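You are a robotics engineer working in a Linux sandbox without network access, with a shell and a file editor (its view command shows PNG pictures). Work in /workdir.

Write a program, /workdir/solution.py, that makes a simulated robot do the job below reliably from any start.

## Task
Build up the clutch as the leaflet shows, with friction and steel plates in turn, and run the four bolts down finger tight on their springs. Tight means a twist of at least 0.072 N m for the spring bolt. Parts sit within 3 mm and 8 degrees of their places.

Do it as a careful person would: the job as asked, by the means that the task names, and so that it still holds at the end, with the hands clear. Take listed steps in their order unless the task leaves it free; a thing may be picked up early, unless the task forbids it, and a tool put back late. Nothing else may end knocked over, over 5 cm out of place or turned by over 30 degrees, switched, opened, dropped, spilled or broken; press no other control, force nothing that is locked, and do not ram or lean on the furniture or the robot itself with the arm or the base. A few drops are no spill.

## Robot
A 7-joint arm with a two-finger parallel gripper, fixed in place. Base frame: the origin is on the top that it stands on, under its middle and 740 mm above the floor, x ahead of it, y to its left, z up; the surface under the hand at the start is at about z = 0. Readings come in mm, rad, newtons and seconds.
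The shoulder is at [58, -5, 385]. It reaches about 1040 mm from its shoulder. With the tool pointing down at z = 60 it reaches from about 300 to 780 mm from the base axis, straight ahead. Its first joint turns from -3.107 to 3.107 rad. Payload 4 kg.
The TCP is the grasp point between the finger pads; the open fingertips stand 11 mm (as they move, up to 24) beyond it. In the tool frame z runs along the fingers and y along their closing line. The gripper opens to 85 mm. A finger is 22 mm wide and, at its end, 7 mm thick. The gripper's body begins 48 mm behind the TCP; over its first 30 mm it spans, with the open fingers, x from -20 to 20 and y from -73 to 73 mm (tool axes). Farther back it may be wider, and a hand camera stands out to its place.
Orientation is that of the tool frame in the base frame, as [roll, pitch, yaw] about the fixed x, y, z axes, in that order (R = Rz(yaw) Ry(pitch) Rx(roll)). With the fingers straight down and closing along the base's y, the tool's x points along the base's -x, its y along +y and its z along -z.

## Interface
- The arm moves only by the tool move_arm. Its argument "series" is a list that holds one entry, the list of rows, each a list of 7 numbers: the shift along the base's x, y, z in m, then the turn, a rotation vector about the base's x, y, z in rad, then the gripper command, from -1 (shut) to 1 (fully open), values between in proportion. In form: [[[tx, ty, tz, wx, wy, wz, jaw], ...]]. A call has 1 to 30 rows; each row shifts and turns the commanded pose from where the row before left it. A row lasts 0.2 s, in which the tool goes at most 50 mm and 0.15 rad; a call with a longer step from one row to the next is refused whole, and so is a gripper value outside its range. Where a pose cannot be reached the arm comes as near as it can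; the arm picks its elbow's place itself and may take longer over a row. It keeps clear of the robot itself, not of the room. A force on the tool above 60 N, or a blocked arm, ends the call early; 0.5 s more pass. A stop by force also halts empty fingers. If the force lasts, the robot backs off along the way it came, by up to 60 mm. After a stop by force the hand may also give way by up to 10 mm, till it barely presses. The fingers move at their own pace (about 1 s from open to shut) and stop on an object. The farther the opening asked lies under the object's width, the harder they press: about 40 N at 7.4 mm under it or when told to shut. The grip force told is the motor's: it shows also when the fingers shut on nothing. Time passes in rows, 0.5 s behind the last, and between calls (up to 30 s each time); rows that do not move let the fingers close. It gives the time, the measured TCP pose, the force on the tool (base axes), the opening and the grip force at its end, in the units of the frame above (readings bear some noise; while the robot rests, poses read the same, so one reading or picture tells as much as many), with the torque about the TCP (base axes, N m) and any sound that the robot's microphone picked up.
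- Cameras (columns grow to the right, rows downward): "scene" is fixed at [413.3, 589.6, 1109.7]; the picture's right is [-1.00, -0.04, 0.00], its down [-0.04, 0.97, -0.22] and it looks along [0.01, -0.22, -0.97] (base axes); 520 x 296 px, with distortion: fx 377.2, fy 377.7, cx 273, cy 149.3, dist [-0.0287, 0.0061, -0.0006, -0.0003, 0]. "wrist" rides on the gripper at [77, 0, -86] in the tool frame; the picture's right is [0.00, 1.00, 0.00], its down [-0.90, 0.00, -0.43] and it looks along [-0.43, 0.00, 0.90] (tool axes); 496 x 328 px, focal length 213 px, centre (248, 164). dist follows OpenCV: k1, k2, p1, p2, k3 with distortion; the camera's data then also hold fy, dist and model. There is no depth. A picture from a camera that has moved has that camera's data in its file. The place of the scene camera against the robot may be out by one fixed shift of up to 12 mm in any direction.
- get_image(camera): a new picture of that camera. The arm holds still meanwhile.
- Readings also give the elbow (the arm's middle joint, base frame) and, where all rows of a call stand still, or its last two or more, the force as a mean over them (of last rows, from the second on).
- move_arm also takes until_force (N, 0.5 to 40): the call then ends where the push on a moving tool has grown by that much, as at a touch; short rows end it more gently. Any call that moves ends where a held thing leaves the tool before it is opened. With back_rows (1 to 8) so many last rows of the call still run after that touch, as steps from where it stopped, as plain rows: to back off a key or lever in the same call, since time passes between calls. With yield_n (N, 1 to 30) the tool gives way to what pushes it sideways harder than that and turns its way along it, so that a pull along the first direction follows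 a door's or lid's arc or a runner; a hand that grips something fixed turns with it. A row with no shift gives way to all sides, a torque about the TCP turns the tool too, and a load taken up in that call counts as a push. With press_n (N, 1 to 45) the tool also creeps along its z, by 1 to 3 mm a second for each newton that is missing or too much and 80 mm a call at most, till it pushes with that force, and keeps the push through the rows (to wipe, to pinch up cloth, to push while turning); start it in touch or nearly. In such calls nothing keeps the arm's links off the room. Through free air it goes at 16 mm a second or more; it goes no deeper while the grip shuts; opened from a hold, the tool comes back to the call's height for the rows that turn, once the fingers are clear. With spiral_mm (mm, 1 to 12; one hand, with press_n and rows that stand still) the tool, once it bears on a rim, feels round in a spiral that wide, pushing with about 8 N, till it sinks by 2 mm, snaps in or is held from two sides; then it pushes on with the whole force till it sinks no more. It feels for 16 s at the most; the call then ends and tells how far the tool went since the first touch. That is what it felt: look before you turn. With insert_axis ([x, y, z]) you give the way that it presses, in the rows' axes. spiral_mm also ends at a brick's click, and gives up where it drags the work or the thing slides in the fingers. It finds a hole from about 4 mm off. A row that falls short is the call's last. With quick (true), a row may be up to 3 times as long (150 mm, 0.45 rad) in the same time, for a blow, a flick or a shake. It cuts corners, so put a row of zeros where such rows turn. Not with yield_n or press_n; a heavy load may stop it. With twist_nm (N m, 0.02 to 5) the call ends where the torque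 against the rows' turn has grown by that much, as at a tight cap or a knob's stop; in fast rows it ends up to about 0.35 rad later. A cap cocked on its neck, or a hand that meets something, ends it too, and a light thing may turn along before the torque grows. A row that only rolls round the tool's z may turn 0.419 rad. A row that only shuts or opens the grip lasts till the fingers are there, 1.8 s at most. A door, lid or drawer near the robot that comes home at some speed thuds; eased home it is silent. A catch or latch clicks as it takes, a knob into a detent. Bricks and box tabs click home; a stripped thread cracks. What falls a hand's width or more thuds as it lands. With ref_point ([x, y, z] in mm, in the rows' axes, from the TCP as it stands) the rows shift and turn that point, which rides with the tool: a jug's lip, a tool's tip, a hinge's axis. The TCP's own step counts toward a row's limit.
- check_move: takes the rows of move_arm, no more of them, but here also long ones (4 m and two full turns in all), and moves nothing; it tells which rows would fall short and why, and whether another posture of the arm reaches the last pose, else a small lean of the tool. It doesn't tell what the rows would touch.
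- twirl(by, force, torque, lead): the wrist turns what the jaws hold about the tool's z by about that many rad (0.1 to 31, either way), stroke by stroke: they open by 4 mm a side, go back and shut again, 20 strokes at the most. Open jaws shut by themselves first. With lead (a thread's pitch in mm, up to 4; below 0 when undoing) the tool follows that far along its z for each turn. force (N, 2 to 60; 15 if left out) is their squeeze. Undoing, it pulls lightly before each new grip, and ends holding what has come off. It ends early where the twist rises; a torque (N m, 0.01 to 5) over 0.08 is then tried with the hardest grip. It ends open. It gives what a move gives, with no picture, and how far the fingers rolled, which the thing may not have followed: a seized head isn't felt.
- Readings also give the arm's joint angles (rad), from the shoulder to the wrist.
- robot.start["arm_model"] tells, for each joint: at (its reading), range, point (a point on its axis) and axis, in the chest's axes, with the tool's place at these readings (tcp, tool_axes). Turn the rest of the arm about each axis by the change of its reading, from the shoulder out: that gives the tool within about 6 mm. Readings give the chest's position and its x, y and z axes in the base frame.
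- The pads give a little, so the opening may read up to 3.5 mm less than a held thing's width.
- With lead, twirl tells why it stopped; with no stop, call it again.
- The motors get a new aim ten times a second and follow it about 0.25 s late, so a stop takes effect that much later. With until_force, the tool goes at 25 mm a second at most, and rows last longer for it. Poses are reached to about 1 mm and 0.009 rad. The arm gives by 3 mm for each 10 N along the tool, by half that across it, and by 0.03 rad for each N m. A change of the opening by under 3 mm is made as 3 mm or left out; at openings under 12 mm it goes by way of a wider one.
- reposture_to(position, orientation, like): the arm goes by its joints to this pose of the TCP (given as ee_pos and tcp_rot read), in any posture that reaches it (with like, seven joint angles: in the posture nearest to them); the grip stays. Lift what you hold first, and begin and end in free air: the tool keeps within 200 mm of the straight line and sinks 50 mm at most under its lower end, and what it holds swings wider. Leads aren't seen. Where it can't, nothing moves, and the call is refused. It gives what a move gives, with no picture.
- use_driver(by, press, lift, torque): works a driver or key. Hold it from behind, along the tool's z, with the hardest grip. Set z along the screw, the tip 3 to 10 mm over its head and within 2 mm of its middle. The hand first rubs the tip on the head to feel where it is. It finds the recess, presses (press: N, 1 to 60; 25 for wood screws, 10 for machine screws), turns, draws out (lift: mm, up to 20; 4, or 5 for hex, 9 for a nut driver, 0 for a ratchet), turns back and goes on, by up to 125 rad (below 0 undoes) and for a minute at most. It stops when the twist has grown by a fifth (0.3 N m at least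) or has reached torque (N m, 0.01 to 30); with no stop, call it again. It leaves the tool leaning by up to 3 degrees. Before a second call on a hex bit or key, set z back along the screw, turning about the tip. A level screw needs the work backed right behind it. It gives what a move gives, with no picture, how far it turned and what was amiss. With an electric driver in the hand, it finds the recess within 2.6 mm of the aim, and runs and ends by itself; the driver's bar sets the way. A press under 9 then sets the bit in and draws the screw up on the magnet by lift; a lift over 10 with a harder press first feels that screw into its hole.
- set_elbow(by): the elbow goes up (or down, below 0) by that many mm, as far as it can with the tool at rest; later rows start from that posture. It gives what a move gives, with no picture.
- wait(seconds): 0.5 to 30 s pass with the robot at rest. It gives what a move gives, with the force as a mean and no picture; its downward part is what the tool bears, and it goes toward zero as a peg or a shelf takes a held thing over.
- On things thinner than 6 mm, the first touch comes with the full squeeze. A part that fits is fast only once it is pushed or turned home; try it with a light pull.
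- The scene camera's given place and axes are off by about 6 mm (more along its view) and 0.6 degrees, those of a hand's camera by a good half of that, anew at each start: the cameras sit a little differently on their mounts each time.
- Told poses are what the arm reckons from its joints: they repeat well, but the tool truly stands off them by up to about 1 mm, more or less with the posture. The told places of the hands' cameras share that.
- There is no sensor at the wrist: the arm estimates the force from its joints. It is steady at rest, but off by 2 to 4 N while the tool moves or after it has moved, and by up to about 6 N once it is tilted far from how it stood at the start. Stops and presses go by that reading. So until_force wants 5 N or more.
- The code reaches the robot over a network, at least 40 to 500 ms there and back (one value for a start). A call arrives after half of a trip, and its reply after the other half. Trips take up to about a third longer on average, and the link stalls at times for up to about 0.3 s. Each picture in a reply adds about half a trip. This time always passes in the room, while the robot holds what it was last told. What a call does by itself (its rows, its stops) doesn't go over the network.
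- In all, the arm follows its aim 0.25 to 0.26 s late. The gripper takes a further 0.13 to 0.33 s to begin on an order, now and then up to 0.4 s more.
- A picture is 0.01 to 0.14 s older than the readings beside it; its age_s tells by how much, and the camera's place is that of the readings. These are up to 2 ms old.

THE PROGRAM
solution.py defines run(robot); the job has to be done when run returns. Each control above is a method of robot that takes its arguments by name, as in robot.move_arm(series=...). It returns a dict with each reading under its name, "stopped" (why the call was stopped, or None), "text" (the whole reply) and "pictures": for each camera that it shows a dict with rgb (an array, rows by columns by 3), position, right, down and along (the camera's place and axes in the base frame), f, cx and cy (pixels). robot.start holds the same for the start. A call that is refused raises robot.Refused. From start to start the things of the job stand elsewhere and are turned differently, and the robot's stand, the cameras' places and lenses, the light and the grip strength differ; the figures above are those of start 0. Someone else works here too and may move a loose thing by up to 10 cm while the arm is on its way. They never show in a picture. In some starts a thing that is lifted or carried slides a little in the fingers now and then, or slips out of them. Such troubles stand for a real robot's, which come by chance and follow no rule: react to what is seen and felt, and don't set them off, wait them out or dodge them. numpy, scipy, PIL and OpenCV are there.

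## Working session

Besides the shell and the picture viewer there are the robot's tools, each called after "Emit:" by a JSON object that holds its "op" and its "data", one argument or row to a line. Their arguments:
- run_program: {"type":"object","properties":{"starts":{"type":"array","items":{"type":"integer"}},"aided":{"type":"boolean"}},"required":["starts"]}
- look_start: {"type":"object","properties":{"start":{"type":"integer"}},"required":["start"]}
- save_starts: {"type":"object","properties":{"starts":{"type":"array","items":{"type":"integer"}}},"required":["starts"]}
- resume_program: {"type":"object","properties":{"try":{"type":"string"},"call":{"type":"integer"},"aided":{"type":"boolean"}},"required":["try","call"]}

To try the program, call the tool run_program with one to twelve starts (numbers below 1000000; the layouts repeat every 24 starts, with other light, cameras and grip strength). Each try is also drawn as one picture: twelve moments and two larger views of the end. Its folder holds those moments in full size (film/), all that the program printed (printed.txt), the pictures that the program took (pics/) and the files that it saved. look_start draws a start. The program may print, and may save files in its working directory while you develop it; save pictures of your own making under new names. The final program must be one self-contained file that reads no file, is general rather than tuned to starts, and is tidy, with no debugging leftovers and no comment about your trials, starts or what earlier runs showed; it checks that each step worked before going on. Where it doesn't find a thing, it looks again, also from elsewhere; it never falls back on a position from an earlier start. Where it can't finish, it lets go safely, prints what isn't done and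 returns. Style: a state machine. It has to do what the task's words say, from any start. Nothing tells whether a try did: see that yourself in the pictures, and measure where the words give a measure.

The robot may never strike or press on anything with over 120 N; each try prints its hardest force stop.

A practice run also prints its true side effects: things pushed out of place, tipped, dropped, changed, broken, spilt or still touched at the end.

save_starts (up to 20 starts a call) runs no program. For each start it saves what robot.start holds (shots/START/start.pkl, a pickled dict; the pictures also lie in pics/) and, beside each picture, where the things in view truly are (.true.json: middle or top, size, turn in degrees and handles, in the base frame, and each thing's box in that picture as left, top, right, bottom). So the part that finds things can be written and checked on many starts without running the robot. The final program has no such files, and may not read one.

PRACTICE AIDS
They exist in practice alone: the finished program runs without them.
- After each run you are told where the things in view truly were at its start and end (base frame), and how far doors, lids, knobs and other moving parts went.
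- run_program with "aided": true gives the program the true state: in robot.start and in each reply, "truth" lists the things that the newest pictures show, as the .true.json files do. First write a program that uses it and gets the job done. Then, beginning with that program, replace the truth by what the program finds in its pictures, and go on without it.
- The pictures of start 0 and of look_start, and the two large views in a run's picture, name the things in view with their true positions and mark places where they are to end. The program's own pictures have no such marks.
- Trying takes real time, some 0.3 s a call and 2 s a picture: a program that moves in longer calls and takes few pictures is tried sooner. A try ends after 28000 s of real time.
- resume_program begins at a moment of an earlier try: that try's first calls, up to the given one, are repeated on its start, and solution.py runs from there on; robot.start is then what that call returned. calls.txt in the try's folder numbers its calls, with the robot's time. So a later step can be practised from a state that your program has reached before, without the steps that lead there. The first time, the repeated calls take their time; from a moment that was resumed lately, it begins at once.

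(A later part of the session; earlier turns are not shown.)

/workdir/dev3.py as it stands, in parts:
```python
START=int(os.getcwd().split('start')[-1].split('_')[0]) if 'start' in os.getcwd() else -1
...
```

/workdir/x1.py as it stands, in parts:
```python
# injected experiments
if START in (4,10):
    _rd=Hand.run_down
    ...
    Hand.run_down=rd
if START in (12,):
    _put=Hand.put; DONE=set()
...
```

```bash
cd /workdir && python - <<'E'
s=open('x1.py').read()
s=s[:s.index('if START in (12,):')].replace('START in (4,10)','START in (5,)')
open('x4.py','w').write(s)
E
python build.py devbase.py dev3.py x4.py && python -c "import ast;ast.parse(open('solution.py').read())" && wc -l solution.py && cat src/e_parts.py src/f_bench.py
```

```text
2487 solution.py
# ---------------------------------------------------------------------------------------------
# The loose parts: their shapes and colours, and how they are found in pictures
# ---------------------------------------------------------------------------------------------

def greyish(picture):
    return ramp(picture.warm, 0.12, 0.24) * ramp(picture.warm, 0.62, 0.48)


def brownish(picture):
    return ramp(picture.warm, 0.4, 0.6) * ramp(picture.red, 0.85, 0.7)


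def bluish(picture):
    return ramp(picture.warm, -0.1, -0.32)


def with_glare(picture, share):
    """Adds to a colour's share the small washed-out spots that border on it."""
    count, spots, stats, _ = cv2.connectedComponentsWithStats(np.uint8(picture.smooth[..., 0] > 235))
    rim = cv2.dilate(share, np.ones((5, 5))) > 0.5
    own = (np.bincount(spots[rim], minlength=count) > 0.1 * stats[:, 4]) & (stats[:, 4] < 1200)
    return np.maximum(share, own[spots] & (spots > 0))


def brassy(picture):
    share = np.maximum(ramp(picture.yellow - 1.3 * picture.red, 0.06, 0.26),
                       ramp(picture.yellow, 0.6, 0.75) * ramp(picture.red, 0.5, 0.42))
    share *= ramp(picture.yellow, 0.15, 0.35)
    shine = ramp(picture.bright, 0.5, 0.8) * ramp(picture.yellow, 0.2, 0.3)
    return with_glare(picture, np.maximum(share, shine * (cv2.dilate(share, np.ones((3, 3))) > 0.5)))


def coppery(picture):
    return with_glare(picture, ramp(picture.yellow - 0.2 * picture.red, 0.14, 0.34) * ramp(picture.red, 0.2, 0.42)
                      * ramp(picture.yellow - 1.3 * picture.red, 0.25, 0.1))


def grey_or_red(picture):
    return np.maximum(greyish(picture), ramp(picture.red - picture.yellow, 0.03, 0.12))


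def off_mat(picture):
    return np.maximum(ramp(np.abs(picture.warm), 0.12, 0.26), ramp(picture.red, 0.1, 0.2))


@dataclass(eq=False)
class Kind:
    """A kind of part. All are turned about their own z; drums are (radius, low, high[, bore])."""
    name: str
    count: int
    drums: list
    colour: callable
    rests: tuple = (0,)                      # the tilts, in degrees, at which it lies still
    circles: Outline = None                  # edges that are the same at any turn about z
    marks: Outline = None                    # edges that show the turn
    repeats: int = 1                         # how often they repeat round z

    @property
    def radius(self):
        return max(drum[0] for drum in self.drums)

    @property
    def middle(self):
        return UP * (self.drums[0][1] + self.drums[-1][2]) / 2

    @property
    def outline(self):
        return self.circles if self.marks is None else self.circles + self.marks

    def pieces(self, sunk=False):
        """Convex pieces for its patch of colour, which is a little smaller than the part.

        The foot of a part that is sunk in a hole is left out.
        """
        ends = self.drums[0][1] + 1.0, self.drums[-1][2] - 0.5
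        return [Tube(NO_SHIFT, radius - 0.6, *np.clip((low, high), *ends)).pieces()[0]
                for radius, low, high in (self.drums[1:] if sunk else self.drums)]

    def points(self):
        return np.vstack([piece for solid in self.solids(NO_SHIFT) for piece in solid.pieces()])

    def resting(self, place, R, floor):
        """Its pose with its origin over a place when it rests on a level floor."""
        return Pose(vec(*place[:2], floor - (self.points() @ R[2]).min()), R)

    def solids(self, pose):
        return [Tube(pose, *drum) for drum in self.drums]

    def own_hiders(self, pose):
        return [Tube(pose, 16, 7, 17)] if self is PRESSURE else []


def tab(inner, outer, half, z):
    return (stroke((inner, -half, z), (outer, -half, z), 3) + stroke((outer, half, z), (inner, half, z), 3)
            + stroke((outer, -half, z), (outer, half, z), 4))


FRICTION = Kind("friction plate", 4, [(55.8, 0, 3, 45), (61.7, 0, 3, 55)], brownish,
                circles=arc(45.9, 3, 64), repeats=8,
                marks=(tab(56.5, 62.2, 6.1, 2.3) + arc(55.85, 3, 6, 0.14, PI / 4 - 0.14)).repeated(8))
STEEL = Kind("steel plate", 3, [(55.5, 0, 2, 42)], greyish,
             circles=arc(55.5, 2, 72, wall=2), repeats=12,
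             marks=(arc(44.6, 2, 3, -0.09, 0.09, -2) + arc(42, 2, 3, 0.15, PI / 6 - 0.15, -2)
                    + stroke((42.4, 5, 2), (43.8, 5, 2), 1)
                    + stroke((42.4, -5, 2), (43.8, -5, 2), 1)).repeated(12))
PRESSURE = Kind("pressure plate", 1, [(55, 0, 6.3), (16.6, 6.3, 18.3)], greyish,
                circles=arc(55, 6.3, 72, wall=6.3) + arc(16.6, 18.3, 24) + arc(13.3, 18.3, 24),
                marks=arc(6.1, 5.5, 16, centre=POSTS[0][:2]).repeated(4), repeats=4)
BEARING = Kind("release bearing", 1, [(13, 0, 8)], grey_or_red,
               circles=arc(13, 8, 32, wall=8) + arc(10.64, 8, 32) + arc(7.23, 8, 24) + arc(4.9, 8, 16))
PIN = Kind("lifter pin", 1, [(4.2, 0, 14.5), (7.5, 14.5, 23)], coppery, rests=(0, 77, 90, 180))
SPRING = Kind("spring", 4, [(8.5, 0, 27)], bluish, rests=(0, 90))
BOLT = Kind("bolt", 4, [(2.8, -13, 0), (9.5, 0, 1.2), (6.6, 1.2, 10)], brassy, rests=(0, 61, 110, 180))
RINGS = (FRICTION, STEEL)
PLATES = RINGS + (PRESSURE,)
KINDS = PLATES + (BEARING, SPRING, BOLT, PIN)


@dataclass(eq=False)
class Part:
    kind: Kind
    pose: Pose
    measured: bool = False                   # False while only its middle is roughly known
    fitted: bool = False
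    tight: bool = False
    failures: int = 0
    shunned: list = field(default_factory=list)      # turns of the tool whose grips have failed

    @property
    def middle(self):
        return self.pose(self.kind.middle)

    def sits_at(self, pose):
        """Whether a pose found for it is the one that it should have. A bolt's height is free."""
        return (pose is not None and flat_distance(pose(self.kind.middle), self.middle) < 3
                and pose.tilt < (0.06 if self.kind in PLATES else 0.14)
                and (self.kind is BOLT or -3 < pose.p[2] - self.pose.p[2] < 2.4))

    def solids(self):
        if self.measured or self.kind in PLATES:
            return self.kind.solids(self.pose)
        return [Tube(Pose(self.middle), 13, -13, 13)]


def spot_plates(kind, pictures, centre, half):
    """Scores and middles of what looks like plates of a kind."""
    def template(x, y):
        r = np.hypot(x, y)
        if kind is PRESSURE:
            return [(r < 52, 1.0), ((r > 60) & (r < 72), -1.0)]
        return [((r > 46) & (r < 54), 1.0), ((r > 25) & (r < 39), -0.7), ((r > 62) & (r < 72), -0.5)]

    found = []
    for height in (3, 14):
        grid = Grid(centre, half, 2.5, height + kind.middle[2])
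        found += grid.matches(grid.mosaic(pictures, kind.colour)[0], template, 75, [0], 8, 30)
    return [(score, pose.p) for score, pose in found]


def spot_small(kind, pictures, hiders, heights):
    """Scores and middles of lone patches of a kind's colour that the pictures agree on."""
    shares = [cv2.GaussianBlur(kind.colour(picture) * picture.free, (0, 0), 1.0) for picture in pictures]
    circle = heading(np.arange(12) * PI / 6)[:, :2]

    def scores(picture, share, places):
        size = picture.focal[0] * (kind.radius + 1) / np.maximum(picture.camera.local(places)[:, 2], 50)
        inner, outer = (sample(share, picture.project(places)[:, None] + k * size[:, None, None] * circle)
                        for k in (0.55, 2.1))
        return inner.mean(1) - 0.5 * (outer.mean(1) + outer.max(1))

    places = []
    for picture, share in zip(pictures, shares):
        rays = picture.rays(np.argwhere(share > 0.3)[:, ::-1])
        rays = rays[rays[:, 2] < -0.35]
        on_table = picture.camera.p + rays * ((15 - picture.camera.p[2]) / rays[:, 2:])
        score = scores(picture, share, on_table)
        for k in strongest(score, on_table, 20, 30, least=0.12):
            places += [picture.camera.p + rays[k] * (z - picture.camera.p[2]) / rays[k, 2] for z in heights]
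    if not places:
        return []
    places, total, weight = np.array(places), 0.0, 0.15
    for picture, share in zip(pictures, shares):
        trust = picture.sees(places, hiders) * np.minimum(
            1, (350 / np.linalg.norm(places - picture.camera.p, axis=1)) ** 3)
        total, weight = total + trust * scores(picture, share, places), weight + trust
    return list(zip(total / weight - 0.001 * places[:, 2], places))


def strongest(scores, places, apart, count, least):
    """The indices of the best scores whose places lie apart."""
    scores, found = np.array(scores, float), []
    while len(found) < count and len(scores) and scores.max() > least:
        found.append(int(scores.argmax()))
        scores[flat_distance(places, places[found[-1]]) < apart] = -9
    return found


def fit_edges(kind, pictures, middle, hiders, floors=()):
    """The pose of a flat part near a place and the share of its edges that fit.

    Lying level on one of the floors, given by their heights, counts as the likelier pose.
    """
    height, fits = middle[2] - kind.middle[2], []
    starts = [(height + rise, 1) for rise in (0, -5, 5)] + [(z, 0) for z in floors if abs(z - height) < 10]
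    for z, loose in starts:
        lean = 0.12 * loose * (kind is not BEARING)
        pose = slide_outline(pictures, kind.circles, level(*middle[:2], z), 9, 1.5, lambda _: hiders)
        pose, _ = fit_outline(pictures, kind.circles, pose, freedoms((6, 6, 6 * loose, lean, lean, 0)),
                              (7, 5, 4, 3, 2) if lean else (2,), lambda _: hiders)
        if kind.marks is not None:
            poses = [pose.turned(turn) for turn in np.arange(0, 2 * PI / kind.repeats, 0.015)]
            pose = poses[scan_outline(pictures, kind.marks, poses, lambda _: hiders).argmax()]
        free = freedoms((4, 4, 4 * loose, lean, lean, 0.06 * (kind is not BEARING)))
        pose, share = fit_outline(pictures, kind.outline, pose, free, (2.5, 2, 1.5, 1.5),
                                  lambda at: hiders + kind.own_hiders(at))
        fits.append((share - 0.1 * loose, pose, share))
    return max(fits, key=lambda fit: fit[0])[1:]


def fit_small(kind, pictures, middle, hiders, alike, floors):
    """The pose of a small part near a place and how well its silhouette fits.

    It is set down on one of the floors, given by their heights, if it is near enough to one.
    Where two ways of lying fit about as well, two pictures are not taken to be enough.
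    """
    patches = [Patch(picture, middle, 19, kind.colour, hiders, alike) for picture in pictures]
    fits = []
    for tilt in np.radians(kind.rests):
        lying, sunk = 0.1 < tilt < 3, kind is BOLT and tilt == 0
        pieces = kind.pieces(sunk)
        centre = UP * (3 if sunk else 1) if kind is BOLT else kind.middle
        turns = [rot_z(yaw) @ rot_y(tilt) for yaw in np.arange(0, 2 * PI if lying else 0.1, PI / 9)]
        poses = sorted((Pose(middle - R @ centre, R) for R in turns),
                       key=lambda pose: -sum(patch.overlap(pieces, pose) for patch in patches))
        for pose in poses[:1] + [other for other in poses if other.axis @ poses[0].axis < 0.4][:1]:
            pose, quality = fit_silhouette(patches, pieces, pose, freedoms((6, 6, 6, 0, 0, 0.6 * lying)))
            lowest = pose.p[2] if sunk else pose(kind.points())[:, 2].min()
            gap = min((floor - lowest for floor in floors if floor > 15 or not sunk), key=abs, default=99)
            if abs(gap) < 3:
                pose, quality = fit_silhouette(patches, pieces, pose.shifted(gap * UP),
                                               freedoms((4, 4, 0, 0, 0, 0.3 * lying)))
            fits.append((pose, quality - 0.08 * (abs(gap) >= 3)))
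    pose, quality = max(fits, key=lambda fit: fit[1])
    doubtful = any(other.axis @ pose.axis < 0.85 and score > quality - 0.05 for other, score in fits)
    return pose, 0.0 if doubtful and len(pictures) < 3 and kind is not SPRING else quality


def refit(kind, pictures, pose, free, hiders, alike, sunk=False):
    """A part's pose trimmed to some pictures, and how well it fits."""
    if kind.circles is None:
        patches = [Patch(picture, pose(kind.middle), 19, kind.colour, hiders, alike) for picture in pictures]
        return fit_silhouette(patches, kind.pieces(sunk), pose, free)
    return fit_outline(pictures, kind.outline, pose, free, (5, 4, 3, 2, 1.5),
                       lambda at: hiders + kind.own_hiders(at))


def ring_colour(kind, pictures, pose, hiders):
    """How much of the visible face of a ring at a pose is of the ring's colour."""
    face = pose(np.vstack([radius * heading(np.arange(60) * PI / 30) for radius in (48, 52)]) + 2 * kind.middle)
    shares = np.concatenate([picture.at(kind.colour(picture), face)[picture.sees(face, hiders)]
                             for picture in pictures])
    return float(shares.sum() / max(len(shares), 10))


# ---------------------------------------------------------------------------------------------
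# What is known of the bench
# ---------------------------------------------------------------------------------------------

STATION_HALF = 490.0                         # from the basket to the next work place, either way


def basket_solids(pose):
    corners = [Tube(pose @ level(66 * x, 60 * y), 6.5, 0, 12.5) for x in (-1, 1) for y in (-1, 1)]
    return ([Box(pose, (*BASE_HALF, BASE_TOP + 1)), Tube(pose, 69, 0, 19), Tube(pose, 61.5, 0, FLANGE_TOP),
             Tube(pose, 61.5, 0, RIM_TOP, 58.9), Tube(pose, 44, 0, HUB_TOP)] + corners
            + [Tube(pose @ level(*post[:2]), 5.5, 0, POST_TOP) for post in POSTS])


class Bench:
    """The fixed things and the parts. In the basket's frame the leaflet stands toward -y."""

    def __init__(self, headroom):
        self.basket = self.leaflet = self.block = None
        self.parts = []
        self.headroom = headroom             # the hand stays above this until the bench is known
        self.overview = []                   # pictures that show the whole station
        self.rests = []                      # places on the rails where rings have lain
        self.empty = []                      # (kind, place) where a close look found no such part

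    def loose(self, *kinds):
        return [part for part in self.parts if part.kind in (kinds or KINDS) and not part.fitted]

    def fitted(self, *kinds):
        return [part for part in self.parts if part.kind in (kinds or KINDS) and part.fitted]

    def missing(self, kind):
        return kind.count - sum(part.kind is kind for part in self.parts)

    def block_solid(self):
        return Box(self.block, (*BLOCK_HALF, BLOCK_TOP))

    def fixtures(self):
        found = basket_solids(self.basket)
        found.append(leaflet_solid(self.basket @ level(0, -150), 90) if self.leaflet is None
                     else leaflet_solid(self.leaflet))
        if self.block is not None:
            found.append(self.block_solid())
            found += [Tube(self.block @ level(x, -23), 6, 0, 27) for x in (-92, -46, 0, 46)]
        return found

    def surroundings(self):
        """Room that is kept clear: behind the leaflet, and over the neighbouring work places."""
        zones = [Box(self.basket @ level(0, -845), (3000, 500, 3000))]
        for side in (-1, 1):
            zones += [Box(self.basket @ level(side * (start + 500), front - 500), (500, 500, height))
                      for start, front, height in ((STATION_HALF, 500, 25), (STATION_HALF, -30, 105),
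                                                   (STATION_HALF + 120, -130, 290))]
        return zones

    def things(self, but=None):
        return self.fixtures() + [solid for part in self.parts if part is not but for solid in part.solids()]

    def obstacles(self, but=None):
        """All that the arm must not touch."""
        return STAND + self.surroundings() + self.things(but)

    def airspace(self):
        """The obstacles for free travel, with a layer over the bench for what is not known."""
        layer = Tube(level(*SHOULDER[:2]), 3000, 0, self.headroom, 200 if self.headroom > 150 else -1e3)
        return [layer] + (STAND if self.basket is None else self.obstacles())

    def hiders(self, place, but=None):
        """The solids near a place that may hide it, shrunk a little so as not to hide too much."""
        return [Shrunk(solid, 0.7) for solid in self.things(but) if solid.distance(place) < 130]

    def clutch_hiders(self, but):
        """What stands up from the basket and may hide its edges or a part in it."""
        return basket_hiders(self.basket) + [Shrunk(solid, 0.7) for part in self.fitted()
                                             if part is not but and part.kind not in RINGS
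                                             for solid in part.solids()]

    def alike(self, part):
        """The solids whose colour may be taken for that of a part."""
        if part.kind is not PIN:
            return []
        others = self.loose(FRICTION, BOLT) + self.fitted(BOLT)
        return [self.block_solid()] + [solid for other in others if other.measured for solid in other.solids()]

    def candidates(self, kind, pictures):
        """Parts that the pictures suggest and that are not yet known, the likeliest first."""
        hiders = [Tube(self.basket, 61, 0, 40), Tube(self.basket, 61, 0, RIM_TOP, 59),
                  leaflet_solid(self.leaflet)]
        if kind in PLATES:
            found = spot_plates(kind, pictures, self.basket.p, STATION_HALF + 130)
        else:
            found = spot_small(kind, pictures, hiders, (4, 10, 18, 24, 33, 50, 70))
        if kind is BEARING:
            found.append((0.9, self.block((92, -23, 24))))
        apart = 40 if kind in PLATES else 14
        rivals = [part.middle for part in self.parts if part.kind is kind
                  or part.kind not in PLATES and kind not in PLATES]
        if kind in RINGS:
            rivals += [self.basket.p] + [part.middle for part in self.loose(*RINGS)]
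        rivals += [place for other, place in self.empty if other is kind]
        found = [(score - 0.3 * (abs(self.basket.local(place)[0]) > STATION_HALF), place)
                 for score, place in found
                 if clearance(STAND + hiders, place[None], table=False) > 0
                 and abs(self.basket.local(place)[0]) < STATION_HALF + 100
                 and all(flat_distance(place, other) > apart for other in rivals)]
        ranked = []
        for k in strongest([f[0] for f in found], np.array([f[1] for f in found]), apart, kind.count + 3, 0.2):
            score, place = found[k]
            part = Part(kind, Pose(place - kind.middle))
            if kind.circles is not None:
                near = sorted((picture for picture in pictures if picture.sees(place, hiders)),
                              key=lambda picture: np.linalg.norm(picture.camera.p - place))[:3]
                pose, share = fit_edges(kind, near, place, hiders) if near else (None, 0.0)
                if share < 0.45:
                    continue
                score *= share
                part.pose = pose if kind in PLATES else part.pose
            ranked.append((score, part))
        return [part for _, part in sorted(ranked, key=lambda item: -item[0])]

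    def take_stock(self, pictures, kinds=KINDS):
        for kind in kinds:
            if self.missing(kind):
                self.parts += self.candidates(kind, pictures)[:self.missing(kind)]

    def floors(self, kind, place):
        """The heights of the level tops at a place on which a part may lie."""
        tops = [(Box(self.basket, (*BASE_HALF, 1)), BASE_TOP + 1), (self.block_solid(), BLOCK_TOP)]
        tops += [(Tube(self.basket, 50, 0, 1), PLATE_SEAT + 5.5)] * len(self.fitted(PRESSURE))
        return [0] + [RAIL_TOP] * (kind in PLATES) + [
            top for solid, top in tops if solid.distance(place * [1, 1, 0]) < 8]

    def measure(self, part, pictures):
        """Fits a part to close pictures of its place; tells whether it is there."""
        kind, place = part.kind, part.middle
        hiders = self.hiders(place, part)
        if kind in PLATES:
            found = [(score, at) for score, at in spot_plates(kind, pictures, place, 120) if score > 0.2]
        else:
            found = spot_small(kind, pictures, hiders, np.arange(2, max(45, place[2] + 25), 3))
        found = [(score - flat_distance(at, place) / 150, at) for score, at in found
                 if flat_distance(at, place) < 25]
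        spot = max(found, key=lambda item: item[0])[1] if found else place
        if kind.circles is None:
            pose, quality = fit_small(kind, pictures, spot, hiders, self.alike(part), self.floors(kind, spot))
        else:
            pose, quality = fit_edges(kind, pictures, spot, hiders, self.floors(kind, spot))
            if quality < 0.6 and found:
                pose, quality = max((pose, quality), fit_edges(kind, pictures, place, hiders, self.floors(kind, place)),
                                    key=lambda fit: fit[1])
            if kind in RINGS and flat_distance(pose.p, self.basket.p) < 30:
                quality = min(quality, ring_colour(kind, pictures, pose, self.clutch_hiders(part)))
        note("measure", kind.name, len(pictures), quality, self.basket.local(pose(kind.middle)), np.degrees(pose.tilt))
        if quality > 0.52:
            part.pose, part.measured = pose, True
            if kind in RINGS and pose.p[2] == RAIL_TOP and all(flat_distance(pose.p, p) > 60 for p in self.rests):
                self.rests.append(pose.p)
        return quality > 0.52

    def find_on_seat(self, part, pictures):
        """The pose of a part on or above the seat that it was put on, or None if it is not there."""
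        kind = part.kind
        hiders = self.clutch_hiders(part)
        fits = [refit(kind, pictures, part.pose.shifted(rise * UP), freedoms((2, 2, 3, 0.05, 0.05, 0.03)),
                      hiders, self.alike(part), kind in (PIN, BOLT)) for rise in (0, 4, 9, 15, 24)]
        if kind is FRICTION:
            fits.append(fit_edges(kind, pictures, self.basket.p + (RIM_TOP + 1) * UP, hiders))
        if kind is BEARING:
            fits.append(fit_edges(kind, pictures, part.middle + 4 * UP, hiders))
        pose, quality = max(fits, key=lambda fit: fit[1])
        note("seat", kind.name, quality, ring_colour(kind, pictures, pose, hiders) if kind in RINGS else 0, pose.offset_from(part.pose))
        if kind in RINGS:
            return pose if quality > 0.4 and ring_colour(kind, pictures, pose, hiders) > 0.55 else None
        return pose if quality > (0.55 if kind is PRESSURE else 0.48) else None

    def clutter(self, pictures, place):
        """The low things near a place, such as rails, that are not among the known solids."""
        grid = Grid(place, 110, 1.5, 10)
        known = [solid for solid in self.things() if solid.distance(place) < 220]
        free = marked = np.zeros(grid.points.shape[:2], bool)
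        for picture in pictures:
            seen = picture.at(picture.free * ~picture.cover(known, 2), grid.points) > 0.99
            other = picture.at(off_mat(picture), grid.points) > 0.5
            free, marked = free | seen & ~other, marked | seen & other
        marked = ndimage.binary_opening(marked & ~free, np.ones((2, 2)))
        return Clutter(grid.points[0, 0], grid.cell, marked, RAIL_TOP + 0.5)

    def free_spots(self, radius, near, but=None):
        """Places on the bare mat with room all round and in easy reach, the best first."""
        grid = Grid(self.basket.p, STATION_HALF, 5.0, 0)
        other, seen = grid.mosaic(self.overview, off_mat)
        room = grid.cell * ndimage.distance_transform_edt(np.pad(seen & (other < 0.5), 1))[1:-1, 1:-1]
        places, room = grid.points[::2, ::2].reshape(-1, 3), room[::2, ::2].ravel()
        for part in self.loose():
            if part is not but:
                room = np.minimum(room, flat_distance(places, part.middle) - part.kind.radius - 5)
        tall = clearance(STAND + [leaflet_solid(self.leaflet), Tube(self.basket, 62, 0, 90)],
                         places[:, None] + 60 * UP, table=False)
        cost = (np.maximum(0, np.abs(flat_distance(places, SHOULDER) - 460) - 60) / 100
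                + flat_distance(places, near) / 400 + np.maximum(0, 170 - tall) / 60
                + np.maximum(0, radius + 30 - room) / 40)
        return places[strongest(np.where(room > radius, -cost, -9), places, 70, 4, -8)]
```

Emit:
{"op": "run_program", "data": {
  "starts": [2,3,5,6,9,13,14,15,17,18,22,23],
  "aided": true
}}

```text
start 2: the program ran to its end; ended at 2387 s after 1036 calls; force stops 0; side effects: none; picture: runs/023_start2/film.png
truly, at the start (base frame, mm): friction plate middle [739.0, -232.0, 14.0], turned -161.0 degrees; steel plate middle [112.0, -230.0, 13.0], turned -165.0 degrees; friction plate middle [583.0, -222.0, 14.0], turned -161.0 degrees; steel plate middle [-36.0, -239.0, 13.0], turned -143.0 degrees; friction plate middle [728.0, -388.0, 14.0], turned -161.0 degrees; steel plate middle [122.0, -385.0, 13.0], turned -121.0 degrees; friction plate middle [572.0, -377.0, 14.0], turned -161.0 degrees; clutch pressure plate middle [44.0, -480.0, 9.0], turned -3.0 degrees; release bearing middle [248.0, -147.0, 24.0], turned -180.0 degrees; lifter pin middle [359.0, -48.0, 12.0], turned 50.0 degrees; clutch spring middle [432.0, -147.0, 34.0], turned 180.0 degrees; clutch spring middle [386.0, -147.0, 34.0], turned 180.0 degrees; clutch spring middle [340.0, -147.0, 34.0], turned 180.0 degrees; clutch spring middle [294.0, -147.0, 34.0], turned 180.0 degrees; spring bolt middle [450.0, -356.0, 10.0], turned 133.0 degrees; spring bolt middle [254.0, -71.0, 10.0], turned 86.0 degrees
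truly, at the end (base frame, mm): friction plate middle [340.0, -320.0, 57.0], turned 90.0 degrees; clutch pressure plate middle [340.0, -320.0, 67.0], turned 90.0 degrees; release bearing middle [340.0, -321.0, 76.0], turned -169.0 degrees; lifter pin middle [340.0, -320.0, 79.0], turned 35.0 degrees; clutch spring middle [359.0, -300.0, 77.0], turned 103.0 degrees; spring bolt middle [320.0, -300.0, 88.0], turned -5.0 degrees; spring bolt middle [320.0, -340.0, 89.0], turned -86.0 degrees; spring bolt middle [360.0, -340.0, 88.0], turned 39.0 degrees; spring bolt middle [360.0, -300.0, 89.0], turned 39.0 degrees; spring block middle [340.0, -170.0, 14.0], turned 180.0 degrees; clutch leaflet middle [340.0, -574.0, 133.0], turned 180.0 degrees; steel plate rest middle [43.0, -312.0, 6.0], turned -176.0 degrees; friction plate rest middle [656.0, -305.0, 6.0], turned 176.0 degrees

start 3: the program ran to its end; ended at 2467 s after 1074 calls; force stops 0; side effects: none; picture: runs/023_start3/film.png
truly, at the start (base frame, mm): friction plate middle [766.0, 377.0, 14.0], turned -120.0 degrees; steel plate middle [317.0, -40.0, 13.0], turned -129.0 degrees; friction plate middle [641.0, 283.0, 14.0], turned -120.0 degrees; steel plate middle [204.0, -136.0, 13.0], turned -107.0 degrees; friction plate middle [860.0, 253.0, 14.0], turned -120.0 degrees; steel plate middle [418.0, -159.0, 13.0], turned -85.0 degrees; friction plate middle [735.0, 159.0, 14.0], turned -120.0 degrees; clutch pressure plate middle [383.0, -120.0, 23.0], turned -95.0 degrees; release bearing middle [350.0, 71.0, 24.0], turned -135.0 degrees; lifter pin middle [344.0, 239.0, 12.0], turned 134.0 degrees; clutch spring middle [480.0, 201.0, 34.0], turned -135.0 degrees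; clutch spring middle [448.0, 169.0, 34.0], turned -135.0 degrees; clutch spring middle [415.0, 136.0, 34.0], turned -135.0 degrees; clutch spring middle [383.0, 104.0, 34.0], turned -135.0 degrees; spring bolt middle [607.0, -94.0, 10.0], turned -39.0 degrees; spring bolt middle [554.0, 127.0, 10.0], turned 157.0 degrees
truly, at the end (base frame, mm): friction plate middle [538.0, 14.0, 57.0], turned -90.0 degrees; clutch pressure plate middle [537.0, 14.0, 67.0], turned -45.0 degrees; release bearing middle [538.0, 14.0, 76.0], turned -123.0 degrees; lifter pin middle [538.0, 14.0, 79.0], turned 106.0 degrees; spring bolt middle [537.0, 42.0, 89.0], turned 111.0 degrees; spring bolt middle [565.0, 14.0, 88.0], turned -125.0 degrees; spring bolt middle [509.0, 14.0, 88.0], turned -81.0 degrees; spring bolt middle [537.0, -14.0, 88.0], turned 21.0 degrees; spring block middle [431.0, 120.0, 14.0], turned -135.0 degrees; clutch leaflet middle [661.0, -220.0, 133.0], turned -136.0 degrees; steel plate rest middle [311.0, -148.0, 6.0], turned -140.0 degrees

start 5: the program ran to its end; ended at 2436 s after 964 calls; force stops 0; side effects: none; picture: runs/023_start5/film.png
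truly, at the start (base frame, mm): friction plate middle [257.0, 839.0, 14.0], turned -84.0 degrees; steel plate middle [218.0, 199.0, 13.0], turned -69.0 degrees; friction plate middle [213.0, 689.0, 14.0], turned -84.0 degrees; steel plate middle [243.0, 53.0, 13.0], turned -47.0 degrees; friction plate middle [407.0, 794.0, 14.0], turned -84.0 degrees; steel plate middle [372.0, 225.0, 13.0], turned -25.0 degrees; friction plate middle [362.0, 645.0, 14.0], turned -84.0 degrees; clutch pressure plate middle [387.0, 124.0, 22.0], turned 135.0 degrees; release bearing middle [197.0, 348.0, 24.0], turned -90.0 degrees; lifter pin middle [484.0, 367.0, 12.0], turned 49.0 degrees; clutch spring middle [197.0, 532.0, 34.0], turned -90.0 degrees; clutch spring middle [197.0, 486.0, 34.0], turned -90.0 degrees; clutch spring middle [197.0, 440.0, 34.0], turned -90.0 degrees; clutch spring middle [197.0, 394.0, 34.0], turned -90.0 degrees; spring bolt middle [86.0, 568.0, 10.0], turned 45.0 degrees; spring bolt middle [66.0, 458.0, 10.0], turned 157.0 degrees
truly, at the end (base frame, mm): friction plate middle [370.0, 440.0, 57.0], turned 180.0 degrees; clutch pressure plate middle [370.0, 440.0, 67.0], turned 90.0 degrees; release bearing middle [370.0, 439.0, 76.0], turned -59.0 degrees; lifter pin middle [370.0, 439.0, 79.0], turned 50.0 degrees; spring bolt middle [390.0, 460.0, 88.0], turned -86.0 degrees; spring bolt middle [350.0, 420.0, 88.0], turned -98.0 degrees; spring bolt middle [390.0, 420.0, 88.0], turned -60.0 degrees; spring bolt middle [350.0, 460.0, 89.0], turned -29.0 degrees; spring block middle [202.0, 428.0, 14.0], turned -80.0 degrees; clutch leaflet middle [614.0, 470.0, 133.0], turned -92.0 degrees; steel plate rest middle [308.0, 139.0, 6.0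], turned -80.0 degrees; friction plate rest middle [310.0, 742.0, 6.0], turned -107.0 degrees

start 6: the program ran to its end; ended at 2315 s after 900 calls; force stops 0; side effects: none; picture: runs/023_start6/film.png
truly, at the start (base frame, mm): friction plate middle [258.0, 813.0, 14.0], turned -71.0 degrees; steel plate middle [190.0, 215.0, 13.0], turned -71.0 degrees; friction plate middle [250.0, 657.0, 14.0], turned -71.0 degrees; steel plate middle [211.0, 68.0, 13.0], turned -49.0 degrees; friction plate middle [414.0, 804.0, 14.0], turned -71.0 degrees; steel plate middle [344.0, 237.0, 13.0], turned -27.0 degrees; friction plate middle [405.0, 649.0, 14.0], turned -71.0 degrees; clutch pressure plate middle [455.0, 78.0, 9.0], turned -22.0 degrees; release bearing middle [197.0, 348.0, 24.0], turned -90.0 degrees; lifter pin middle [157.0, 415.0, 12.0], turned 117.0 degrees; clutch spring middle [197.0, 532.0, 34.0], turned -90.0 degrees; clutch spring middle [197.0, 486.0, 34.0], turned -90.0 degrees; clutch spring middle [197.0, 440.0, 34.0], turned -90.0 degrees; clutch spring middle [197.0, 394.0, 34.0], turned -90.0 degrees; spring bolt middle [109.0, 573.0, 10.0], turned -171.0 degrees; spring bolt middle [92.0, 382.0, 10.0], turned -159.0 degrees
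truly, at the end (base frame, mm): friction plate middle [370.0, 440.0, 57.0], turned 180.0 degrees; clutch pressure plate middle [370.0, 440.0, 67.0], turned 0.0 degrees; release bearing middle [370.0, 440.0, 76.0], turned -89.0 degrees; lifter pin middle [370.0, 440.0, 79.0], turned 123.0 degrees; spring bolt middle [390.0, 420.0, 89.0], turned -15.0 degrees; spring bolt middle [350.0, 420.0, 89.0], turned -30.0 degrees; spring bolt middle [350.0, 460.0, 89.0], turned -55.0 degrees; spring bolt middle [390.0, 460.0, 88.0], turned -120.0 degrees; clutch leaflet middle [621.0, 463.0, 133.0], turned -89.0 degrees; spring block middle [220.0, 440.0, 14.0], turned -90.0 degrees; steel plate rest middle [277.0, 157.0, 6.0], turned -82.0 degrees; friction plate rest middle [333.0, 735.0, 6.0], turned -94.0 degrees

start 9: the program ran to its end; ended at 2587 s after 1043 calls; force stops 0; side effects: none; picture: runs/023_start9/film.png
truly, at the start (base frame, mm): friction plate middle [131.0, 292.0, 14.0], turned -35.0 degrees; steel plate middle [506.0, -204.0, 13.0], turned -39.0 degrees; friction plate middle [214.0, 160.0, 14.0], turned -35.0 degrees; steel plate middle [602.0, -316.0, 13.0], turned -17.0 degrees; friction plate middle [263.0, 375.0, 14.0], turned -35.0 degrees; steel plate middle [625.0, -103.0, 13.0], turned 5.0 degrees; friction plate middle [346.0, 243.0, 14.0], turned -35.0 degrees; clutch pressure plate middle [547.0, -216.0, 23.0], turned 145.0 degrees; release bearing middle [424.0, -150.0, 24.0], turned -43.0 degrees; lifter pin middle [266.0, -79.0, 12.0], turned -97.0 degrees; clutch spring middle [290.0, -24.0, 34.0], turned -43.0 degrees; clutch spring middle [324.0, -56.0, 34.0], turned -43.0 degrees; clutch spring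 middle [357.0, -87.0, 34.0], turned -43.0 degrees; clutch spring middle [391.0, -119.0, 34.0], turned -43.0 degrees; spring bolt middle [374.0, -211.0, 10.0], turned 5.0 degrees; spring bolt middle [201.0, -112.0, 10.0], turned -147.0 degrees
truly, at the end (base frame, mm): friction plate middle [481.0, 43.0, 57.0], turned -45.0 degrees; clutch pressure plate middle [480.0, 43.0, 67.0], turned 135.0 degrees; release bearing middle [480.0, 43.0, 76.0], turned -57.0 degrees; lifter pin middle [480.0, 43.0, 79.0], turned -78.0 degrees; clutch spring middle [509.0, 42.0, 77.0], turned -30.0 degrees; clutch spring middle [453.0, 42.0, 77.0], turned 18.0 degrees; clutch spring middle [481.0, 14.0, 77.0], turned -103.0 degrees; spring bolt middle [481.0, 14.0, 88.0], turned -138.0 degrees; spring bolt middle [481.0, 70.0, 88.0], turned 29.0 degrees; spring bolt middle [453.0, 42.0, 89.0], turned 132.0 degrees; spring bolt middle [509.0, 42.0, 89.0], turned -108.0 degrees; spring block middle [373.0, -70.0, 14.0], turned -43.0 degrees; clutch leaflet middle [690.0, 202.0, 133.0], turned -45.0 degrees; steel plate rest middle [614.0, -210.0, 6.0], turned -50.0 degrees; friction plate rest middle [238.0, 268.0, 6.0], turned -58.0 degrees

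start 13: the program ran to its end; ended at 2663 s after 1081 calls; force stops 0; side effects: none; picture: runs/023_start13/film.png
truly, at the start (base frame, mm): friction plate middle [135.0, 820.0, 14.0], turned -61.0 degrees; steel plate middle [220.0, 210.0, 13.0], turned -74.0 degrees; friction plate middle [153.0, 665.0, 14.0], turned -61.0 degrees; steel plate middle [232.0, 62.0, 13.0], turned -52.0 degrees; friction plate middle [290.0, 838.0, 14.0], turned -61.0 degrees; steel plate middle [375.0, 222.0, 13.0], turned -30.0 degrees; friction plate middle [308.0, 683.0, 14.0], turned -61.0 degrees; clutch pressure plate middle [345.0, 253.0, 23.0], turned 81.0 degrees; release bearing middle [147.0, 348.0, 24.0], turned -90.0 degrees; lifter pin middle [73.0, 516.0, 12.0], turned -88.0 degrees; clutch spring middle [147.0, 532.0, 34.0], turned -90.0 degrees; clutch spring middle [147.0, 486.0, 34.0], turned -90.0 degrees; clutch spring middle [147.0, 440.0, 34.0], turned -90.0 degrees; clutch spring middle [147.0, 394.0, 34.0], turned -90.0 degrees; spring bolt middle [346.0, 553.0, 10.0], turned 153.0 degrees; spring bolt middle [90.0, 457.0, 10.0], turned 109.0 degrees
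truly, at the end (base frame, mm): friction plate middle [320.0, 440.0, 57.0], turned 0.0 degrees; clutch pressure plate middle [319.0, 440.0, 67.0], turned 0.0 degrees; release bearing middle [319.0, 440.0, 76.0], turned -71.0 degrees; lifter pin middle [319.0, 440.0, 79.0], turned -103.0 degrees; spring bolt middle [300.0, 460.0, 89.0], turned 104.0 degrees; spring bolt middle [340.0, 420.0, 89.0], turned -94.0 degrees; spring bolt middle [340.0, 460.0, 88.0], turned 45.0 degrees; spring bolt middle [300.0, 420.0, 88.0], turned 163.0 degrees; clutch leaflet middle [575.0, 439.0, 133.0], turned -91.0 degrees; spring block middle [170.0, 440.0, 14.0], turned -90.0 degrees; steel plate rest middle [304.0, 142.0, 6.0], turned -85.0 degrees; friction plate rest middle [221.0, 751.0, 6.0], turned -83.0 degrees

start 14: the program ran to its end; ended at 2402 s after 975 calls; force stops 0; side effects: none; picture: runs/023_start14/film.png
truly, at the start (base frame, mm): friction plate middle [202.0, 226.0, 14.0], turned -39.0 degrees; steel plate middle [640.0, -281.0, 13.0], turned -35.0 degrees; friction plate middle [276.0, 89.0, 14.0], turned -39.0 degrees; steel plate middle [742.0, -388.0, 13.0], turned -13.0 degrees; friction plate middle [340.0, 300.0, 14.0], turned -39.0 degrees; steel plate middle [753.0, -173.0, 13.0], turned 9.0 degrees; friction plate middle [413.0, 162.0, 14.0], turned -39.0 degrees; clutch pressure plate middle [782.0, -276.0, 19.0], turned -45.0 degrees; release bearing middle [507.0, -215.0, 24.0], turned -43.0 degrees; lifter pin middle [342.0, -142.0, 12.0], turned 95.0 degrees; clutch spring middle [373.0, -89.0, 34.0], turned -43.0 degrees; clutch spring middle [406.0, -121.0, 34.0], turned -43.0 degrees; clutch spring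 middle [440.0, -152.0, 34.0], turned -43.0 degrees; clutch spring middle [473.0, -184.0, 34.0], turned -43.0 degrees; spring bolt middle [322.0, -107.0, 10.0], turned -66.0 degrees; spring bolt middle [604.0, -148.0, 10.0], turned 16.0 degrees
truly, at the end (base frame, mm): friction plate middle [552.0, -28.0, 57.0], turned -45.0 degrees; clutch pressure plate middle [552.0, -28.0, 67.0], turned -45.0 degrees; release bearing middle [552.0, -28.0, 76.0], turned 15.0 degrees; lifter pin middle [552.0, -28.0, 79.0], turned 110.0 degrees; spring bolt middle [552.0, 0.0, 89.0], turned -158.0 degrees; spring bolt middle [552.0, -56.0, 89.0], turned -152.0 degrees; spring bolt middle [524.0, -28.0, 89.0], turned -149.0 degrees; spring bolt middle [580.0, -28.0, 89.0], turned -128.0 degrees; clutch leaflet middle [741.0, 137.0, 133.0], turned -46.0 degrees; spring block middle [455.0, -136.0, 14.0], turned -43.0 degrees; friction plate rest middle [307.0, 197.0, 6.0], turned -63.0 degrees; steel plate rest middle [747.0, -280.0, 6.0], turned -46.0 degrees
truly, parts that move: brown mailer right inner wall turns from 90 (shut) to 0 (open) degrees: 0 at the start, 0 to 0 on the way, 0 at the end; brown mailer right wall top turns from 90 (shut) to 0 (open) degrees: 0 at the start, 0 to 0 on the way, 0 at the end

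start 15: the program ran to its end; ended at 3174 s after 1229 calls; force stops 0; side effects: none; picture: runs/023_start15/film.png
truly, at the start (base frame, mm): friction plate middle [229.0, 659.0, 14.0], turned -59.0 degrees; steel plate middle [273.0, 87.0, 13.0], turned -76.0 degrees; friction plate middle [252.0, 505.0, 14.0], turned -59.0 degrees; steel plate middle [281.0, -61.0, 13.0], turned -54.0 degrees; friction plate middle [383.0, 683.0, 14.0], turned -59.0 degrees; steel plate middle [428.0, 96.0, 13.0], turned -32.0 degrees; friction plate middle [406.0, 528.0, 14.0], turned -59.0 degrees; clutch pressure plate middle [345.0, 11.0, 19.0], turned -95.0 degrees; release bearing middle [197.0, 198.0, 24.0], turned -90.0 degrees; lifter pin middle [501.0, 274.0, 12.0], turned 76.0 degrees; clutch spring middle [197.0, 382.0, 34.0], turned -90.0 degrees; clutch spring middle [197.0, 336.0, 34.0], turned -90.0 degrees; clutch spring middle [197.0, 290.0, 34.0], turned -90.0 degrees; clutch spring middle [197.0, 244.0, 34.0], turned -90.0 degrees; spring bolt middle [96.0, 284.0, 10.0], turned 173.0 degrees; spring bolt middle [62.0, 456.0, 10.0], turned 57.0 degrees
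truly, at the end (base frame, mm): friction plate middle [370.0, 290.0, 57.0], turned -91.0 degrees; clutch pressure plate middle [370.0, 290.0, 67.0], turned 0.0 degrees; release bearing middle [371.0, 289.0, 76.0], turned -77.0 degrees; lifter pin middle [371.0, 289.0, 79.0], turned 61.0 degrees; spring bolt middle [390.0, 310.0, 89.0], turned -42.0 degrees; spring bolt middle [350.0, 270.0, 89.0], turned -85.0 degrees; spring bolt middle [350.0, 310.0, 89.0], turned 21.0 degrees; spring bolt middle [390.0, 270.0, 89.0], turned 46.0 degrees; spring block middle [220.0, 295.0, 14.0], turned -90.0 degrees; clutch leaflet middle [624.0, 290.0, 133.0], turned -90.0 degrees; steel plate rest middle [355.0, 18.0, 6.0], turned -87.0 degrees; friction plate rest middle [318.0, 594.0, 6.0], turned -81.0 degrees

start 17: the program ran to its end; ended at 2399 s after 908 calls; force stops 0; side effects: none; picture: runs/023_start17/film.png
truly, at the start (base frame, mm): friction plate middle [238.0, 700.0, 14.0], turned -74.0 degrees; steel plate middle [223.0, 110.0, 13.0], turned -68.0 degrees; friction plate middle [220.0, 545.0, 14.0], turned -74.0 degrees; steel plate middle [252.0, -35.0, 18.0], turned -46.0 degrees; friction plate middle [393.0, 682.0, 14.0], turned -74.0 degrees; steel plate middle [376.0, 140.0, 13.0], turned -24.0 degrees; friction plate middle [375.0, 527.0, 14.0], turned -74.0 degrees; clutch pressure plate middle [304.0, -47.0, 20.0], turned 113.0 degrees; release bearing middle [208.0, 239.0, 24.0], turned -85.0 degrees; clutch spring middle [192.0, 422.0, 34.0], turned -85.0 degrees; clutch spring middle [196.0, 377.0, 34.0], turned -85.0 degrees; clutch spring middle [200.0, 331.0, 34.0], turned -85.0 degrees; clutch spring middle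 [204.0, 285.0, 34.0], turned -85.0 degrees; spring bolt middle [486.0, 258.0, 10.0], turned 136.0 degrees; spring bolt middle [307.0, 248.0, 10.0], turned 61.0 degrees; spring bolt middle [443.0, 250.0, 12.0], turned -65.0 degrees
truly, at the end (base frame, mm): friction plate middle [370.0, 340.0, 57.0], turned -90.0 degrees; clutch pressure plate middle [370.0, 340.0, 67.0], turned 90.0 degrees; release bearing middle [370.0, 340.0, 76.0], turned -71.0 degrees; lifter pin middle [370.0, 340.0, 79.0], turned -124.0 degrees; spring bolt middle [350.0, 320.0, 88.0], turned -36.0 degrees; spring bolt middle [390.0, 320.0, 88.0], turned -38.0 degrees; spring bolt middle [350.0, 360.0, 89.0], turned -141.0 degrees; spring bolt middle [390.0, 360.0, 88.0], turned -96.0 degrees; spring block middle [224.0, 331.0, 14.0], turned -84.0 degrees; clutch leaflet middle [624.0, 340.0, 133.0], turned -90.0 degrees; friction plate rest middle [307.0, 613.0, 6.0], turned -97.0 degrees; steel plate rest middle [314.0, 53.0, 6.0], turned -79.0 degrees

start 18: the program ran to its end; ended at 677 s after 353 calls; force stops 0; side effects: none; picture: runs/023_start18/film.png
truly, at the start (base frame, mm): friction plate middle [774.0, 451.0, 14.0], turned -102.0 degrees; steel plate middle [367.0, -12.0, 13.0], turned -119.0 degrees; friction plate middle [685.0, 323.0, 14.0], turned -102.0 degrees; steel plate middle [271.0, -124.0, 13.0], turned -97.0 degrees; friction plate middle [902.0, 362.0, 14.0], turned -102.0 degrees; steel plate middle [486.0, -113.0, 13.0], turned -75.0 degrees; friction plate middle [813.0, 234.0, 14.0], turned -102.0 degrees; clutch pressure plate middle [418.0, -307.0, 16.0], turned -6.0 degrees; release bearing middle [421.0, 142.0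, 24.0], turned -135.0 degrees; lifter pin middle [739.0, 82.0, 12.0], turned -37.0 degrees; clutch spring middle [551.0, 272.0, 34.0], turned -135.0 degrees; clutch spring middle [518.0, 240.0, 34.0], turned -135.0 degrees; clutch spring middle [486.0, 207.0, 34.0], turned -135.0 degrees; clutch spring middle [453.0, 175.0, 34.0], turned -135.0 degrees; spring bolt middle [519.0, 379.0, 10.0], turned -158.0 degrees; spring bolt middle [398.0, 278.0, 10.0], turned 164.0 degrees
truly, at the end (base frame, mm): friction plate middle [608.0, 85.0, 52.0], turned 180.0 degrees; steel plate middle [607.0, 85.0, 55.0], turned -15.0 degrees; friction plate middle [665.0, 80.0, 50.0], turned -79.0 degrees; friction plate middle [609.0, 85.0, 48.0], turned 180.0 degrees; clutch pressure plate middle [398.0, 395.0, 9.0], turned 0.0 degrees; release bearing middle [421.0, 142.0, 24.0], turned -135.0 degrees; lifter pin middle [726.0, 71.0, 7.0], turned -48.0 degrees; clutch spring middle [551.0, 272.0, 34.0], turned -135.0 degrees; clutch spring middle [518.0, 240.0, 34.0], turned -135.0 degrees; clutch spring middle [486.0, 207.0, 34.0], turned -135.0 degrees; clutch spring middle [453.0, 175.0, 34.0], turned -135.0 degrees; spring bolt middle [519.0, 379.0, 10.0], turned -158.0 degrees; spring bolt middle [358.0, 229.0, 10.0], turned -133.0 degrees; spring bolt middle [469.0, 45.0, 10.0], turned 96.0 degrees; spring block middle [502.0, 191.0, 14.0], turned -135.0 degrees; clutch leaflet middle [811.0, -78.0, 133.0], turned -136.0 degrees

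start 22: the program ran to its end; ended at 3276 s after 1179 calls; force stops 1, the hardest at 70 N; side effects: none; picture: runs/023_start22/film.png
truly, at the start (base frame, mm): friction plate middle [148.0, 285.0, 14.0], turned -42.0 degrees; steel plate middle [538.0, -211.0, 13.0], turned -27.0 degrees; friction plate middle [215.0, 144.0, 14.0], turned -42.0 degrees; steel plate middle [655.0, -301.0, 13.0], turned -5.0 degrees; friction plate middle [290.0, 352.0, 14.0], turned -42.0 degrees; steel plate middle [633.0, -87.0, 13.0], turned 17.0 degrees; friction plate middle [356.0, 210.0, 14.0], turned -42.0 degrees; clutch pressure plate middle [813.0, -147.0, 17.0], turned -177.0 degrees; release bearing middle [424.0, -145.0, 24.0], turned -45.0 degrees; lifter pin middle [607.0, 54.0, 12.0], turned 86.0 degrees; clutch spring middle [293.0, -15.0, 34.0], turned -45.0 degrees; clutch spring middle [326.0, -47.0, 34.0], turned -45.0 degrees; clutch spring middle [359.0, -80.0, 34.0], turned -45.0 degrees; clutch spring middle [391.0, -112.0, 34.0], turned -45.0 degrees; spring bolt middle [382.0, 12.0, 10.0], turned -124.0 degrees; spring bolt middle [559.0, 145.0, 10.0], turned 24.0 degrees
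truly, at the end (base frame, mm): friction plate middle [481.0, 42.0, 57.0], turned -45.0 degrees; clutch pressure plate middle [481.0, 43.0, 67.0], turned 135.0 degrees; release bearing middle [481.0, 43.0, 76.0], turned -28.0 degrees; lifter pin middle [481.0, 44.0, 79.0], turned 95.0 degrees; spring bolt middle [509.0, 42.0, 88.0], turned -28.0 degrees; spring bolt middle [481.0, 14.0, 89.0], turned 175.0 degrees; spring bolt middle [453.0, 42.0, 89.0], turned 114.0 degrees; spring bolt middle [481.0, 70.0, 88.0], turned -63.0 degrees; spring block middle [375.0, -64.0, 14.0], turned -45.0 degrees; clutch leaflet middle [660.0, 222.0, 133.0], turned -45.0 degrees; steel plate rest middle [644.0, -194.0, 6.0], turned -38.0 degrees; friction plate rest middle [252.0, 248.0, 6.0], turned -65.0 degrees

start 23: the program ran to its end; ended at 2697 s after 912 calls; force stops 0; side effects: none; picture: runs/023_start23/film.png
truly, at the start (base frame, mm): friction plate middle [197.0, 717.0, 14.0], turned -69.0 degrees; steel plate middle [262.0, 135.0, 13.0], turned -83.0 degrees; friction plate middle [193.0, 561.0, 14.0], turned -69.0 degrees; steel plate middle [250.0, -12.0, 13.0], turned -61.0 degrees; friction plate middle [353.0, 713.0, 14.0], turned -69.0 degrees; steel plate middle [418.0, 123.0, 13.0], turned -39.0 degrees; friction plate middle [349.0, 557.0, 14.0], turned -69.0 degrees; clutch pressure plate middle [411.0, 171.0, 23.0], turned -40.0 degrees; release bearing middle [198.0, 235.0, 24.0], turned -94.0 degrees; lifter pin middle [476.0, 276.0, 12.0], turned -67.0 degrees; clutch spring middle [211.0, 418.0, 34.0], turned -94.0 degrees; clutch spring middle [208.0, 372.0, 34.0], turned -94.0 degrees; clutch spring middle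 [205.0, 326.0, 34.0], turned -94.0 degrees; clutch spring middle [201.0, 281.0, 34.0], turned -94.0 degrees; spring bolt middle [455.0, 440.0, 10.0], turned -122.0 degrees; spring bolt middle [309.0, 396.0, 18.0], turned -146.0 degrees
truly, at the end (base frame, mm): friction plate middle [370.0, 340.0, 57.0], turned -90.0 degrees; friction plate middle [370.0, 340.0, 43.0], turned -90.0 degrees; friction plate middle [370.0, 340.0, 52.0], turned -45.0 degrees; friction plate middle [370.0, 340.0, 48.0], turned -45.0 degrees; clutch pressure plate middle [370.0, 340.0, 67.0], turned 90.0 degrees; release bearing middle [370.0, 340.0, 76.0], turned -60.0 degrees; lifter pin middle [370.0, 340.0, 79.0], turned -66.0 degrees; clutch spring middle [390.0, 360.0, 77.0], turned -79.0 degrees; clutch spring middle [390.0, 320.0, 77.0], turned -34.0 degrees; clutch spring middle [350.0, 360.0, 77.0], turned 175.0 degrees; clutch spring middle [350.0, 320.0, 77.0], turned -114.0 degrees; spring bolt middle [455.0, 440.0, 10.0], turned -122.0 degrees; spring bolt middle [69.0, 372.0, 7.0], turned -100.0 degrees; spring bolt middle [245.0, 230.0, 12.0], turned -61.0 degrees; spring bolt middle [350.0, 360.0, 89.0], turned 39.0 degrees; spring block middle [125.0, 374.0, 14.0], turned -65.0 degrees
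```

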